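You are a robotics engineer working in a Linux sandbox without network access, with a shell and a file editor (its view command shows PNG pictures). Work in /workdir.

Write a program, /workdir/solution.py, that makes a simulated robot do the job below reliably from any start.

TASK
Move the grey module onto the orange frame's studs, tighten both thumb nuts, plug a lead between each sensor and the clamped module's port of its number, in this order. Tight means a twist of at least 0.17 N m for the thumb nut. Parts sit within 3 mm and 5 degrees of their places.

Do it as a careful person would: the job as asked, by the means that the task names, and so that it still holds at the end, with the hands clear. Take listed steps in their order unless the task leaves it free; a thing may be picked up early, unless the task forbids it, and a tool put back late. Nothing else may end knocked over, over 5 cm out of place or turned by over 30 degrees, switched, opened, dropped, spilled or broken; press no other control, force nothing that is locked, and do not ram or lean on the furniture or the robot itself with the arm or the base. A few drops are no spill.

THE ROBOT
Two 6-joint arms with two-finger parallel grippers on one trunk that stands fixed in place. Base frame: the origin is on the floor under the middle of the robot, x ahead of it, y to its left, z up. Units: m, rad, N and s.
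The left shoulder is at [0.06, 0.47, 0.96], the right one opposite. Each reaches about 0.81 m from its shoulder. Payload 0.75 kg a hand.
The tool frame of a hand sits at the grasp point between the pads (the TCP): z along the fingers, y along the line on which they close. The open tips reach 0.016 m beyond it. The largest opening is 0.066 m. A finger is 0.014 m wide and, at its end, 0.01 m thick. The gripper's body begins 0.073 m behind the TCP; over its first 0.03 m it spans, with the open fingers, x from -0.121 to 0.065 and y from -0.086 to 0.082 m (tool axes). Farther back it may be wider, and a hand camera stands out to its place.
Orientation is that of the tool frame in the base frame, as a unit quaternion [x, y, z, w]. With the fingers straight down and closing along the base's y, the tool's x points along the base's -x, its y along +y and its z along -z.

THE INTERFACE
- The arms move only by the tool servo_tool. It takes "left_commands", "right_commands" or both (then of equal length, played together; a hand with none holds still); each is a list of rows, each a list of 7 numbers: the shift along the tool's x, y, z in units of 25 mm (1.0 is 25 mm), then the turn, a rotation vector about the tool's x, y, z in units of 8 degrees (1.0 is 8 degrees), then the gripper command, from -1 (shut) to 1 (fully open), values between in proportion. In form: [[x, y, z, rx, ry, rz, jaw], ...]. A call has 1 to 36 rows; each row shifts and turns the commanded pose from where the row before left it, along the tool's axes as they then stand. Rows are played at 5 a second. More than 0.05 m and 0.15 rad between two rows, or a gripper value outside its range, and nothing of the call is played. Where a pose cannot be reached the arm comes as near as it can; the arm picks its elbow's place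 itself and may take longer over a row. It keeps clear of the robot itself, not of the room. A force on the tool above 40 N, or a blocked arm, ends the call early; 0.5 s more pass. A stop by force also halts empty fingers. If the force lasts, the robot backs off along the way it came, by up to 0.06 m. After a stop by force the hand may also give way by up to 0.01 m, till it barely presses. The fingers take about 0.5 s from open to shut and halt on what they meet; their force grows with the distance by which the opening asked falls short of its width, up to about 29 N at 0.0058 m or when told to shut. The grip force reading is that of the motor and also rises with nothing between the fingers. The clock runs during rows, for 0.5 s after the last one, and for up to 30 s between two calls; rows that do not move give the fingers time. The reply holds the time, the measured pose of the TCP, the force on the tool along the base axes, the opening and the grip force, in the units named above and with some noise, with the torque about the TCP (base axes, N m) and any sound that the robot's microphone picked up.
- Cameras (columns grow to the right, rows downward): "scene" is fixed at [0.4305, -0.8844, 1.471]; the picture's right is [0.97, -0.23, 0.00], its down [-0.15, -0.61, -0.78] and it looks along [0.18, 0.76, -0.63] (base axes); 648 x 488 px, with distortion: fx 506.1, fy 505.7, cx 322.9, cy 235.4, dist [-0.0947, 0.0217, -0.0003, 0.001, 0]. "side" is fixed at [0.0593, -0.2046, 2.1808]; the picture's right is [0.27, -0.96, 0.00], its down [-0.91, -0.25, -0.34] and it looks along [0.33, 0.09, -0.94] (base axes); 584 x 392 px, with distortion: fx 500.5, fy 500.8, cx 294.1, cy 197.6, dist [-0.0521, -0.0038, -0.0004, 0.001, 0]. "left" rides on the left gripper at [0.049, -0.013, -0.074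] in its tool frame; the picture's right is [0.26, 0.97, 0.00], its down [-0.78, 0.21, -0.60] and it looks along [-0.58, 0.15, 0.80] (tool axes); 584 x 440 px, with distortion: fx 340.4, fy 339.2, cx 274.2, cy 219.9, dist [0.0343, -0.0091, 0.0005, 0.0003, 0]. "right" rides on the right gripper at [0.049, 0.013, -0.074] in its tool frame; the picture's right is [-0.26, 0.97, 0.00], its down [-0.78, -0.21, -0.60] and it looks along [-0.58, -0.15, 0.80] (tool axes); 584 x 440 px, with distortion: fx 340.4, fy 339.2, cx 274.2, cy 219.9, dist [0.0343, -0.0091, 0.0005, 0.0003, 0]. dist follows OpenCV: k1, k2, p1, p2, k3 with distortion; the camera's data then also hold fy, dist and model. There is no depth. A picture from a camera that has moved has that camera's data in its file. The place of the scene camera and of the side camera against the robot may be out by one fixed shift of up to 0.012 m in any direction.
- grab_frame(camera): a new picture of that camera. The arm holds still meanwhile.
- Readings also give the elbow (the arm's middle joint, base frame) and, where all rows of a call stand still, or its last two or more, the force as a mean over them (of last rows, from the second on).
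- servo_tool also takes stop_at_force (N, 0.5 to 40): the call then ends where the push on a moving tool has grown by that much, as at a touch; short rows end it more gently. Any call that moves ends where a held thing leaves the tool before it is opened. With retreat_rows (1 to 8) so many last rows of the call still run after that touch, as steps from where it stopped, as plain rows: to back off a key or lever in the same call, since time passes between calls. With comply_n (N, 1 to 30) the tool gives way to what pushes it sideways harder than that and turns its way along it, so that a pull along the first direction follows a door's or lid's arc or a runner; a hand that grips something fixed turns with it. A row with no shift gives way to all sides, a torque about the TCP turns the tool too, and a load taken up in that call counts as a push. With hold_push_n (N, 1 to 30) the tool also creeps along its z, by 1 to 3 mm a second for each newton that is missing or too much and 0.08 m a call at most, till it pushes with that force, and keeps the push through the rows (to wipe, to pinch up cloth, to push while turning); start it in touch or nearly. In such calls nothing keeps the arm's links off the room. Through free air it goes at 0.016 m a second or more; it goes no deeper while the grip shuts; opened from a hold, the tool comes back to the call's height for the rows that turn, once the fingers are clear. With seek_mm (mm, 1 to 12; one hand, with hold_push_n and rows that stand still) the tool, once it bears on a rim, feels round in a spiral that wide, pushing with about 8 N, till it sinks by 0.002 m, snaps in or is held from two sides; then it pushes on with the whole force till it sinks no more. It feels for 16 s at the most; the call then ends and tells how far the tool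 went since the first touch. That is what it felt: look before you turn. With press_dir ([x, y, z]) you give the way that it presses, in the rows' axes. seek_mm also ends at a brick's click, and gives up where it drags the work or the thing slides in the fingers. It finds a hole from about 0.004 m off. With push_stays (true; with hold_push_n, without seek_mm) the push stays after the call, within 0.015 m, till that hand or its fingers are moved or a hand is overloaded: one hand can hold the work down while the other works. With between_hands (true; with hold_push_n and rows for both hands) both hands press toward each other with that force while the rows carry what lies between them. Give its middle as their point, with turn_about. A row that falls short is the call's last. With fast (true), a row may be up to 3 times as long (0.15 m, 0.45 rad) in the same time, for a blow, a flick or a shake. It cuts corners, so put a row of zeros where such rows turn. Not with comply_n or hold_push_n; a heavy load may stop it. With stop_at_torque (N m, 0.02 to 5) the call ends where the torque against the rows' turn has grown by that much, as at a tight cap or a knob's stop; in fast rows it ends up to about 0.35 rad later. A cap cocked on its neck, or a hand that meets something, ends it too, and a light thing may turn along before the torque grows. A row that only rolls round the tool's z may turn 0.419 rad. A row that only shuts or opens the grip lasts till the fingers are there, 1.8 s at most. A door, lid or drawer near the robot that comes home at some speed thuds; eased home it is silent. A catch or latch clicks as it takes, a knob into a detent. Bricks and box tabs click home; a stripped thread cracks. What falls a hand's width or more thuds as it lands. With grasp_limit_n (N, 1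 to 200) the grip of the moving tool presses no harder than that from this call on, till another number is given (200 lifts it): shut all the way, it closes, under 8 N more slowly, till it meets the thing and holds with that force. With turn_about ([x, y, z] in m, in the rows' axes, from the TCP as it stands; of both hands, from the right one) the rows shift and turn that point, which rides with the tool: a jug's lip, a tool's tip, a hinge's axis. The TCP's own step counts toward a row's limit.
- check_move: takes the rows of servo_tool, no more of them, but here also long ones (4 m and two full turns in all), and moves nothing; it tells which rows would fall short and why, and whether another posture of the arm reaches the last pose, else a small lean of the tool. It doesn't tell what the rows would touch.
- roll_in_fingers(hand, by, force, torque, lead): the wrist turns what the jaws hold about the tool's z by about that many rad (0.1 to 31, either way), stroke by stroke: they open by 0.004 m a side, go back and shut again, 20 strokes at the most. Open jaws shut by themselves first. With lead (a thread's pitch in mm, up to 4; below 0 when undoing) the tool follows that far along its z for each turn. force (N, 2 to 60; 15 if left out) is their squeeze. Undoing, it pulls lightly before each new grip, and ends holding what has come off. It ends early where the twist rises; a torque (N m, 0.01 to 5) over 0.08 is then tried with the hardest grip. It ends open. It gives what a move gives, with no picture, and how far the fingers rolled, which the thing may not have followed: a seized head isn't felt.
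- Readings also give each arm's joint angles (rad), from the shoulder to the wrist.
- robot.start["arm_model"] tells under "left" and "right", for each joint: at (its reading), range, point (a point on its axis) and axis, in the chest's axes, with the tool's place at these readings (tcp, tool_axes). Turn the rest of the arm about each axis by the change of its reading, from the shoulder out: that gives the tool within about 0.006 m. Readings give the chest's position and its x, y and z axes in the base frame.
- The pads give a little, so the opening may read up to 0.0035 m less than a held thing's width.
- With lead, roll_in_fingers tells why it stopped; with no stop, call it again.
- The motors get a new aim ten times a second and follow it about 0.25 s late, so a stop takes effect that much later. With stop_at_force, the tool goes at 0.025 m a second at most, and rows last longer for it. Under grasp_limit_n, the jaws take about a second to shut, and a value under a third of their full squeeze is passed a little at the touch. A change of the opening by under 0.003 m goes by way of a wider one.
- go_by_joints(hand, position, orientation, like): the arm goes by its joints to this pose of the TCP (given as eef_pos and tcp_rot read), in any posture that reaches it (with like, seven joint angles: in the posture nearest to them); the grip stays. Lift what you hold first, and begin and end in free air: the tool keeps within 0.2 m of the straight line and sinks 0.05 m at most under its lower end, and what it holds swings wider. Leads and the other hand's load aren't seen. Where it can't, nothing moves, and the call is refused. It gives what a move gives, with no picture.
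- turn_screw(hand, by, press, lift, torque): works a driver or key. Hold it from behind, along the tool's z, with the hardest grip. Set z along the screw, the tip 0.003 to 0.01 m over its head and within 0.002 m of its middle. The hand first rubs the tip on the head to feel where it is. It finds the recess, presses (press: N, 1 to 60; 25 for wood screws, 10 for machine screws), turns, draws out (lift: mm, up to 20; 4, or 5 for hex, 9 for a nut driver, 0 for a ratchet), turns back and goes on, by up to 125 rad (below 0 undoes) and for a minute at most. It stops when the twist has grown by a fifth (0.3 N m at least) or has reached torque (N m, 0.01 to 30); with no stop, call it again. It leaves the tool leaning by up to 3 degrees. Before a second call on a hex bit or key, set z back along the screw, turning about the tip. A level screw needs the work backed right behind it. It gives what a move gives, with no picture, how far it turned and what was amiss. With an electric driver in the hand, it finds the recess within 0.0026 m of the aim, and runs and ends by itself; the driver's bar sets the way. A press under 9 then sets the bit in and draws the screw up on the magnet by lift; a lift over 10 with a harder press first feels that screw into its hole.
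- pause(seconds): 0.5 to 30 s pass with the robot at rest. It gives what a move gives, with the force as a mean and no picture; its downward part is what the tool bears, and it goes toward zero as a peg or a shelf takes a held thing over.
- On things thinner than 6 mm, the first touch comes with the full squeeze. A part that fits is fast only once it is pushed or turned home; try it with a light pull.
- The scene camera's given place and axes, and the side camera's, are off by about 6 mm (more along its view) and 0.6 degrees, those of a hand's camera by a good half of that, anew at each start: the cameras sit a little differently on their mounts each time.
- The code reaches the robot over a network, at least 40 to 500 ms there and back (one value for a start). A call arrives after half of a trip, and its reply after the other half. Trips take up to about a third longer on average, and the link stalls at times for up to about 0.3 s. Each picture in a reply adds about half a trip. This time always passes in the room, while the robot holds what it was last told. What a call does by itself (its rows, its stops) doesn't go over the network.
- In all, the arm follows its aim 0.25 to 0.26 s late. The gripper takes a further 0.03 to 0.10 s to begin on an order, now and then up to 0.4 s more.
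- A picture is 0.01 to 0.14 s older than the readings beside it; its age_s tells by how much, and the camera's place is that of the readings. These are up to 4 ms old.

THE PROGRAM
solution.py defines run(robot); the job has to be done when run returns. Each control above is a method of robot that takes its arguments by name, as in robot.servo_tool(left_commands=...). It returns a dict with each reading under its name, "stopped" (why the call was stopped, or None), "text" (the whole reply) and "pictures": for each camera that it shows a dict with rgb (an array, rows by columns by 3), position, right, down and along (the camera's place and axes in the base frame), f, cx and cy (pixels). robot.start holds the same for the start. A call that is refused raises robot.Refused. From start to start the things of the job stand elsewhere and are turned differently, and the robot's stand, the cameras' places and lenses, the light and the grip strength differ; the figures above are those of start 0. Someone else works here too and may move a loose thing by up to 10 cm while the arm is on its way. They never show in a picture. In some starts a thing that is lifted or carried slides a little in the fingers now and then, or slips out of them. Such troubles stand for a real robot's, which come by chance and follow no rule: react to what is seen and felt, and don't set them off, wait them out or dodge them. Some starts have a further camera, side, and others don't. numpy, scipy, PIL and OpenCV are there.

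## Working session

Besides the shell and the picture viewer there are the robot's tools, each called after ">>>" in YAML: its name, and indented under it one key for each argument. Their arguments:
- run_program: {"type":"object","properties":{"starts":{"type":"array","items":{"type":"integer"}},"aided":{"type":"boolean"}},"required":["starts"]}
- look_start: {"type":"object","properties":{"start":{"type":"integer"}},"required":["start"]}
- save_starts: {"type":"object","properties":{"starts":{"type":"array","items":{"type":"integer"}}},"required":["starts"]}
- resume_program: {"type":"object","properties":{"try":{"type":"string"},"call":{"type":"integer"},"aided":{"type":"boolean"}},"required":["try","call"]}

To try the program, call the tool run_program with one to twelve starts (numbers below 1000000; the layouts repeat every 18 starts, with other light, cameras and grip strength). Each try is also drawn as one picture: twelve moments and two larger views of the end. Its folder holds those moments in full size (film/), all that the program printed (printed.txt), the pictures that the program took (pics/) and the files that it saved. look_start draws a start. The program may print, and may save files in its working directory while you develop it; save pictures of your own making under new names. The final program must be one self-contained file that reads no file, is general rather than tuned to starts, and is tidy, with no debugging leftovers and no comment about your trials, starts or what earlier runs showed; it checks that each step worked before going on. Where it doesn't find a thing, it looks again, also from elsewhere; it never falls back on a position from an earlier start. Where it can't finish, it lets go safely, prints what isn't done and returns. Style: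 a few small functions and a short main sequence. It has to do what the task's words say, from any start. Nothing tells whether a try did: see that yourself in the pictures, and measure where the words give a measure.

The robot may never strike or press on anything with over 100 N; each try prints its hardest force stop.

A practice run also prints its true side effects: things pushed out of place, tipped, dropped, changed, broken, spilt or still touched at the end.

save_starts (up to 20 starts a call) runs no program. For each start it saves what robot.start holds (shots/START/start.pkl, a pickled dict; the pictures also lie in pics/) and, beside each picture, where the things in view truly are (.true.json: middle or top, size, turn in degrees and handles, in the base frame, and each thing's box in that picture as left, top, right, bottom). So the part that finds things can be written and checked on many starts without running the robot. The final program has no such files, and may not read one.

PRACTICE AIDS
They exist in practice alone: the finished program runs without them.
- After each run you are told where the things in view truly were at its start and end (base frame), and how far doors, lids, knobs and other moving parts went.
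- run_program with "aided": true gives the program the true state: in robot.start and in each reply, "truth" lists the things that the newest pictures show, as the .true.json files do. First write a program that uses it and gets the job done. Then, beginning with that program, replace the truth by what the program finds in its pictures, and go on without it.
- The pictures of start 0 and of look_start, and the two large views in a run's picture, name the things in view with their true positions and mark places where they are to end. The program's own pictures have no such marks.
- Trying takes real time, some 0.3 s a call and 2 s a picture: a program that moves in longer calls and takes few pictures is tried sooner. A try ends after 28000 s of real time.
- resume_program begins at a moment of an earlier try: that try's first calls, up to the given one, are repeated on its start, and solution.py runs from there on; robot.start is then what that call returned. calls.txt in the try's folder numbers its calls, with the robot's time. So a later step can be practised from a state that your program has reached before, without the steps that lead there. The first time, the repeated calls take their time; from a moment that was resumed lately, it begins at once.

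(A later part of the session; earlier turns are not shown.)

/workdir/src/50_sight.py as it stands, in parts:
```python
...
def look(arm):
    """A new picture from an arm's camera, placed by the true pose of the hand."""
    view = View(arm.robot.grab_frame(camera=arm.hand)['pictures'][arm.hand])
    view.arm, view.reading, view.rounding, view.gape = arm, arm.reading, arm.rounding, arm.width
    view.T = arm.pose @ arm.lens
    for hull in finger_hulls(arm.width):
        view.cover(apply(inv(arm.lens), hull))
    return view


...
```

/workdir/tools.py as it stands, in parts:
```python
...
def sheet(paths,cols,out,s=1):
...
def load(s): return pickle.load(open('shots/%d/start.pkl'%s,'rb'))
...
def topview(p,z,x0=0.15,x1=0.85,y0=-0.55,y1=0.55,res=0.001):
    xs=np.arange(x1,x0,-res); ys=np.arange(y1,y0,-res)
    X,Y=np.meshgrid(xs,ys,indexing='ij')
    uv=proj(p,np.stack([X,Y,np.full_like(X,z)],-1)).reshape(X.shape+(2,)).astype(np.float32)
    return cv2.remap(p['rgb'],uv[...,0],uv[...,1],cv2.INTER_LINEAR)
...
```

```bash
cd /workdir; grep -c snap runs/029*/say.txt; grep "peck.*True" runs/029*/say.txt | cut -c1-120; grep -n "def " tools.py; sed -n '/def topview/,/^def /p' tools.py; cat t21.py; cat mock.py
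```

```text
runs/029_start11/say.txt:3
runs/029_start3/say.txt:2
runs/029_start4/say.txt:2
runs/029_start9/say.txt:3
runs/029_start11/say.txt:[72 219s] peck [0. 0.] at [0.26 0.62 0.67] True
runs/029_start11/say.txt:[159 408s] peck [0. 0.] at [-0.63 -0.69 -1.35] True
runs/029_start11/say.txt:[202 470s] peck [0. 0.] at [ 0.05 -0.72 -0.6 ] True
runs/029_start11/say.txt:[286 630s] peck [0. 0.] at [-0.39 -0.51 -0.88] True
runs/029_start11/say.txt:[338 716s] peck [0. 0.] at [ 0.79 -3.06 -2.64] True
runs/029_start3/say.txt:[115 294s] peck [ 0.  -0.4] at [-0.05 -1.16 -0.09] True
runs/029_start3/say.txt:[205 489s] peck [0. 0.] at [-3.01 -1.39 -4.16] True
runs/029_start3/say.txt:[255 567s] peck [0. 0.] at [0.32 0.39 2.47] True
runs/029_start3/say.txt:[341 732s] peck [0. 0.] at [-0.29  0.32  0.6 ] True
runs/029_start3/say.txt:[389 813s] peck [0. 0.] at [-0.01  0.23  1.28] True
runs/029_start4/say.txt:[86 267s] peck [0. 0.] at [-0.22 -0.23  0.85] True
runs/029_start4/say.txt:[173 456s] peck [0. 0.] at [-1.41 -1.61 -4.32] True
runs/029_start4/say.txt:[217 520s] peck [0. 0.] at [ 1.07 -0.1   0.31] True
runs/029_start4/say.txt:[393 760s] peck [-0.4 -2. ] at [-1.42 -0.86 -1.21] True
runs/029_start4/say.txt:[443 847s] peck [0. 0.] at [ 0.13 -0.87 -0.15] True
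runs/029_start9/say.txt:[67 243s] peck [0. 0.] at [-0.84  0.56 -0.3 ] True
runs/029_start9/say.txt:[156 468s] peck [0. 0.] at [-1.61 -0.91 -1.87] True
runs/029_start9/say.txt:[209 568s] peck [0. 0.] at [-0.75  0.77  1.11] True
runs/029_start9/say.txt:[292 759s] peck [0. 0.] at [-0.14  2.09  3.79] True
runs/029_start9/say.txt:[335 836s] peck [0. 0.] at [-0.7   0.09 -0.09] True
2:def up(path, box=None, s=3, out='v/a.png'):
6:def sheet(paths,cols,out,s=1):
15:def load(s): return pickle.load(open('shots/%d/start.pkl'%s,'rb'))
16:def KD(p): return np.array([[p['f'],0,p['cx']],[0,p['fy'],p['cy']],[0,0,1.]]),np.array(p['dist'],float)
17:def Rc(p): return np.array([p['right'],p['down'],p['along']]).T
18:def proj(p,X):
21:def topview(p,z,x0=0.15,x1=0.85,y0=-0.55,y1=0.55,res=0.001):
26:def truth(s):
32:def pics(run): return [e for e in pickle.load(open('runs/%s/log.pkl'%run,'rb')) if e['kind']=='pic']
33:def lab(im,t):
def topview(p,z,x0=0.15,x1=0.85,y0=-0.55,y1=0.55,res=0.001):
    xs=np.arange(x1,x0,-res); ys=np.arange(y1,y0,-res)
    X,Y=np.meshgrid(xs,ys,indexing='ij')
    uv=proj(p,np.stack([X,Y,np.full_like(X,z)],-1)).reshape(X.shape+(2,)).astype(np.float32)
    return cv2.remap(p['rgb'],uv[...,0],uv[...,1],cv2.INTER_LINEAR)
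def truth(s):
from t8 import *
for s in range(18):
    job=mk(s,(.005,0,0)); place_module(job.room,job.room.frame@SEAT); job.room.put(('stud',1),pose(p=stud_foot(job,job.right)),*NUT_BOX)
    T=truth(s); P=[]
    for t in T:
        if t['name']=='sensor lead':
            for c in t['corners']:
                if c[2]>.7455:
                    m=min((np.array(p['centre']) for p in T if p['name']=='lead plug'),key=lambda p:norm(p-c)); a=unit((c-m)*[1,1,0])
                    P.append(pose(axes_along(a,Z),m-.027*a+[.005,0,-.001]))
    P.sort(key=lambda p:p[0,3]); place_plugs(job,P); out=[]
    for p in P:
        g=lying_grip(job,p); out.append('   --   ' if g is None else '%.1f/%2d/%2d'%(g[0],between(g[1][:3,2],-Z)/DEG,abs(np.arcsin(g[1][:3,1]@p[:3,2]))/DEG))
    print('%2d'%s,*out)
"""kinematic dry run of the lead flow with ideal perception"""
from t8 import *
import off, sys
G=off.__dict__; TAG=['']; REC={}; VERB=len(sys.argv)>2
G['tag']=lambda t: TAG.__setitem__(0,t); G['film']=lambda j:0; G['say']=lambda *a: VERB and print('   ',*a); G['look']=lambda a:None; G['plug_truth']=lambda T:0
def play(self,aims,**o):
    for aim in aims:
        self.aim=aim
    if self.opening: self.width=self.opening
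    elif self.width>.02: self.width=.003 if self.hand=='left' else .0133
    return dict(short=False,stopped=None,text='click')
def follow(self,stops,pace=1.,push=None,**o):
    path=[self.joints]
    for q in stops: path+=list(np.linspace(path[-1],q,2+int(np.abs(q-path[-1]).max()/.05))[1:])
    path=np.array(path); r=REC.setdefault((TAG[0],self.hand),[9,9,9]); load,self.load=self.load,self.load[:0]
    others,sizes=self.other.balls(self.other.joints); c,rad=self.balls(path)
    r[0]=min(r[0],self.slack(path).min()); r[1]=min(r[1],self.clearance(path,alone=True).min()); r[2]=min(r[2],(norm(c[:,:,None]-others[0],axis=-1)-rad[:,None]-sizes).min()); self.load=load
    D=norm(c[:,:,None]-others[0],axis=-1)-rad[:,None]-sizes; k,i,j=np.unravel_index(D.argmin(),D.shape)
    if VERB and len(sys.argv[2])>1:
        T=self.tool_at(path[-1]); f=self.room.frame[:3,3]
        print('      ',TAG[0],self.hand,'to',((T[:3,3]-f)*1000).round(),'az %d tilt %d'%(heading(T[:3,2])/DEG,between(T[:3,2],-Z)/DEG),'q',path[-1].round(2),'slack %.2f room %d'%(self.slack(path).min(),self.clearance(path,self.width,True).min()*1000),'' if D.min()>.02 else ('near %d at %d/%d'%(D.min()*1000,k+1,len(path)),(apply(inv(self.tool_at(path[k])),c[k,i])*1000).round(),(apply(inv(self.other.pose),others[0][j])*1000).round()))
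    self.reading=path[-1]; self.rounding=0*Z
    return dict(short=False,stopped=None,text='click')
Arm.play=play; Arm.follow=follow; Arm.call=lambda *a,**k:None
G['find_hanging']=lambda arm,near,half: pose(p=near); G['held_plug']=lambda arm,grip: grip
def layout(s):
    job=mk(s,(.005,0,0)); place_module(job.room,job.room.frame@SEAT)
    for a in job.arms: job.room.put(('stud',a.hand),pose(p=stud_foot(job,a)),*NUT_BOX); park(a)
    T=truth(s); P=[]
    for t in T:
        if t['name']=='sensor lead':
            Q=[]
            for p in sorted((np.array(p['centre']) for p in T if p['name']=='lead plug'),key=lambda p:min(norm(p-c) for c in t['corners'] if c[2]>.7455))[:2]:
                c=min(t['corners'],key=lambda c:norm(p-c)); a=unit((c-p)*[1,1,0]); Q.append(pose(axes_along(a,Z),p-.027*a+[.005,0,-.001]))
            P.append(Q)
    return job,sorted(P,key=lambda q:q[0][0,3])
class F: share=1; support=99
def piv(view,guess,cov): f=F(); f.T=guess; return f
G['plug_in_view']=piv
AZ=[]; _pi=G['plug_in']
def pi(job,g,s): AZ.append(round(azimuth_of(job.right.pose)/DEG)); _pi(job,g,s)
G['plug_in']=pi
if __name__=='__main__':
  for s in eval(sys.argv[1]):
    job,P=layout(s)
    for n,k in enumerate((0,2,1,3)):
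        REC.clear()
        def loc(job):
            place_plugs(job,P[n]); c=[(g[0],p,g[1]) for p in P[n] if (g:=lying_grip(job,p))]
            if not c: raise Trouble('no grip')
            return min(c,key=lambda c:c[0])[1:]
        G['locate_plug']=loc
        try: fit_lead(job,apply(job.room.frame@SEAT,PORTS[n]),apply(job.room.frame,SENSORS[k])); err=''
        except Trouble as e:
            err='FAIL %s %s'%(TAG[0],e)
            for a in job.arms: a.carry(); a.grip(.04); a.reading=a.joints_for(pose(leaning(0,0),a.shoulder+[.24,-.06*a.side,.08]))
        print('%2d'%s,n+1,AZ[-2:],' '.join('%s/%s(%.2f %d %d)'%(t,h[0],r[0],r[1]*1000,min(r[2]*1000,99)) for (t,h),r in REC.items() if VERB or r[0]<.06 or (r[1]<.006 and t!='pick') or r[2]<.015),err)
```

```bash
cd /workdir; python3 - <<'E'
from tools import *
ims=[]
for s in range(18):
    d=load(s); im=topview(d['pictures']['scene'],.745,.2,.8,-.5,.15,.0017)[...,::-1].copy(); cv2.putText(im,str(s),(5,25),0,.9,(0,255,255),2); ims.append(im)
sheet(ims,5,'v/a.png',1)
E
python3 t21.py
```

```text
 0 0.0/ 0/ 0 0.0/ 0/ 0 0.0/ 0/ 0 0.0/ 0/ 0 0.0/ 0/ 0 0.0/ 8/ 0 0.8/36/29 1.4/45/30
 1 0.0/ 0/ 0 0.0/ 0/ 0 0.0/ 0/ 0 0.0/ 0/ 0    --    0.7/36/29    --    1.4/36/30
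 2 0.0/ 0/ 0 0.0/ 0/ 0 0.0/ 0/ 0 0.0/ 0/ 0 0.0/ 0/ 0 0.0/ 8/ 0 0.5/27/29 1.0/36/29
 3 0.9/ 0/42 0.3/ 0/15 0.6/ 0/30 0.6/ 8/30 0.0/ 0/ 0 0.0/ 0/ 0 0.0/ 0/ 0 0.0/ 0/ 0 1.2/36/29    --   
 4 0.4/ 0/14 0.5/ 0/30 0.4/ 8/29 0.0/ 0/ 0 0.0/ 0/ 0 0.2/ 0/14 0.0/ 0/ 0 0.1/27/ 0 0.2/26/15
 5 0.0/ 8/ 0 0.0/ 0/ 0 0.0/ 0/ 0 0.0/ 0/ 0 0.0/ 0/ 0 0.0/ 0/ 0 0.0/ 0/ 0 0.0/ 0/ 0 0.0/ 0/ 0 0.1/18/ 0
 6 0.0/ 0/ 0 0.0/ 0/ 0 0.0/ 0/ 0 0.0/ 0/ 0 0.0/ 0/ 0 0.0/ 0/ 0 0.0/ 8/ 0 0.6/26/29
 7 0.0/ 0/ 0 0.0/ 0/ 0 0.0/ 0/ 0 0.0/ 0/ 0    --    1.0/36/29    --       --   
 8 0.0/ 0/ 0    --    0.0/ 0/ 0 0.0/ 0/ 0 0.0/ 0/ 0 0.0/ 0/ 0 0.0/ 0/ 0 0.3/18/15
 9 0.0/ 0/ 0 0.0/ 0/ 0 0.0/ 0/ 0 0.0/ 0/ 0 0.0/ 0/ 0 0.2/26/ 0 0.8/36/29 1.4/45/30
10 0.0/ 0/ 0 0.0/ 0/ 0 0.0/ 0/ 0 0.0/ 0/ 0 0.0/ 0/ 0 0.0/ 0/ 0 0.1/ 8/15 0.9/27/42
11 0.0/ 0/ 0 0.0/ 0/ 0 0.0/ 0/ 0 0.0/ 0/ 0 0.0/ 0/ 0 0.0/ 0/ 0 1.0/36/15 1.5/45/29
12 0.0/ 0/ 0 0.0/ 0/ 0 0.0/ 0/ 0 0.0/ 0/ 0    --       --       --       --    2.0/54/29 2.0/54/30
13 0.0/ 0/ 0 0.0/ 0/ 0 0.0/ 0/ 0 0.0/ 0/ 0 0.1/ 8/ 0 0.5/27/15 1.0/36/29 1.6/45/30
14 0.0/ 0/ 0 0.0/ 0/ 0 0.0/ 0/ 0 0.0/ 0/ 0 0.0/ 0/ 0 0.0/ 0/ 0 0.0/ 8/ 0 0.5/18/29
15 0.0/ 0/ 0 0.0/ 0/ 0 0.0/ 0/ 0 0.0/ 0/ 0 0.0/ 0/ 0 0.0/ 0/ 0 0.1/18/ 0 0.2/26/ 0
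16 0.0/ 0/ 0 0.1/ 8/15 0.0/ 0/ 0 0.0/ 0/ 0 0.2/18/15    --    0.8/36/30    --   
17 0.0/ 0/ 0 0.0/ 0/ 0 0.0/ 0/ 0 0.0/ 0/ 0 0.0/ 0/ 0 0.0/ 0/ 0 0.6/26/30 1.3/36/30
```

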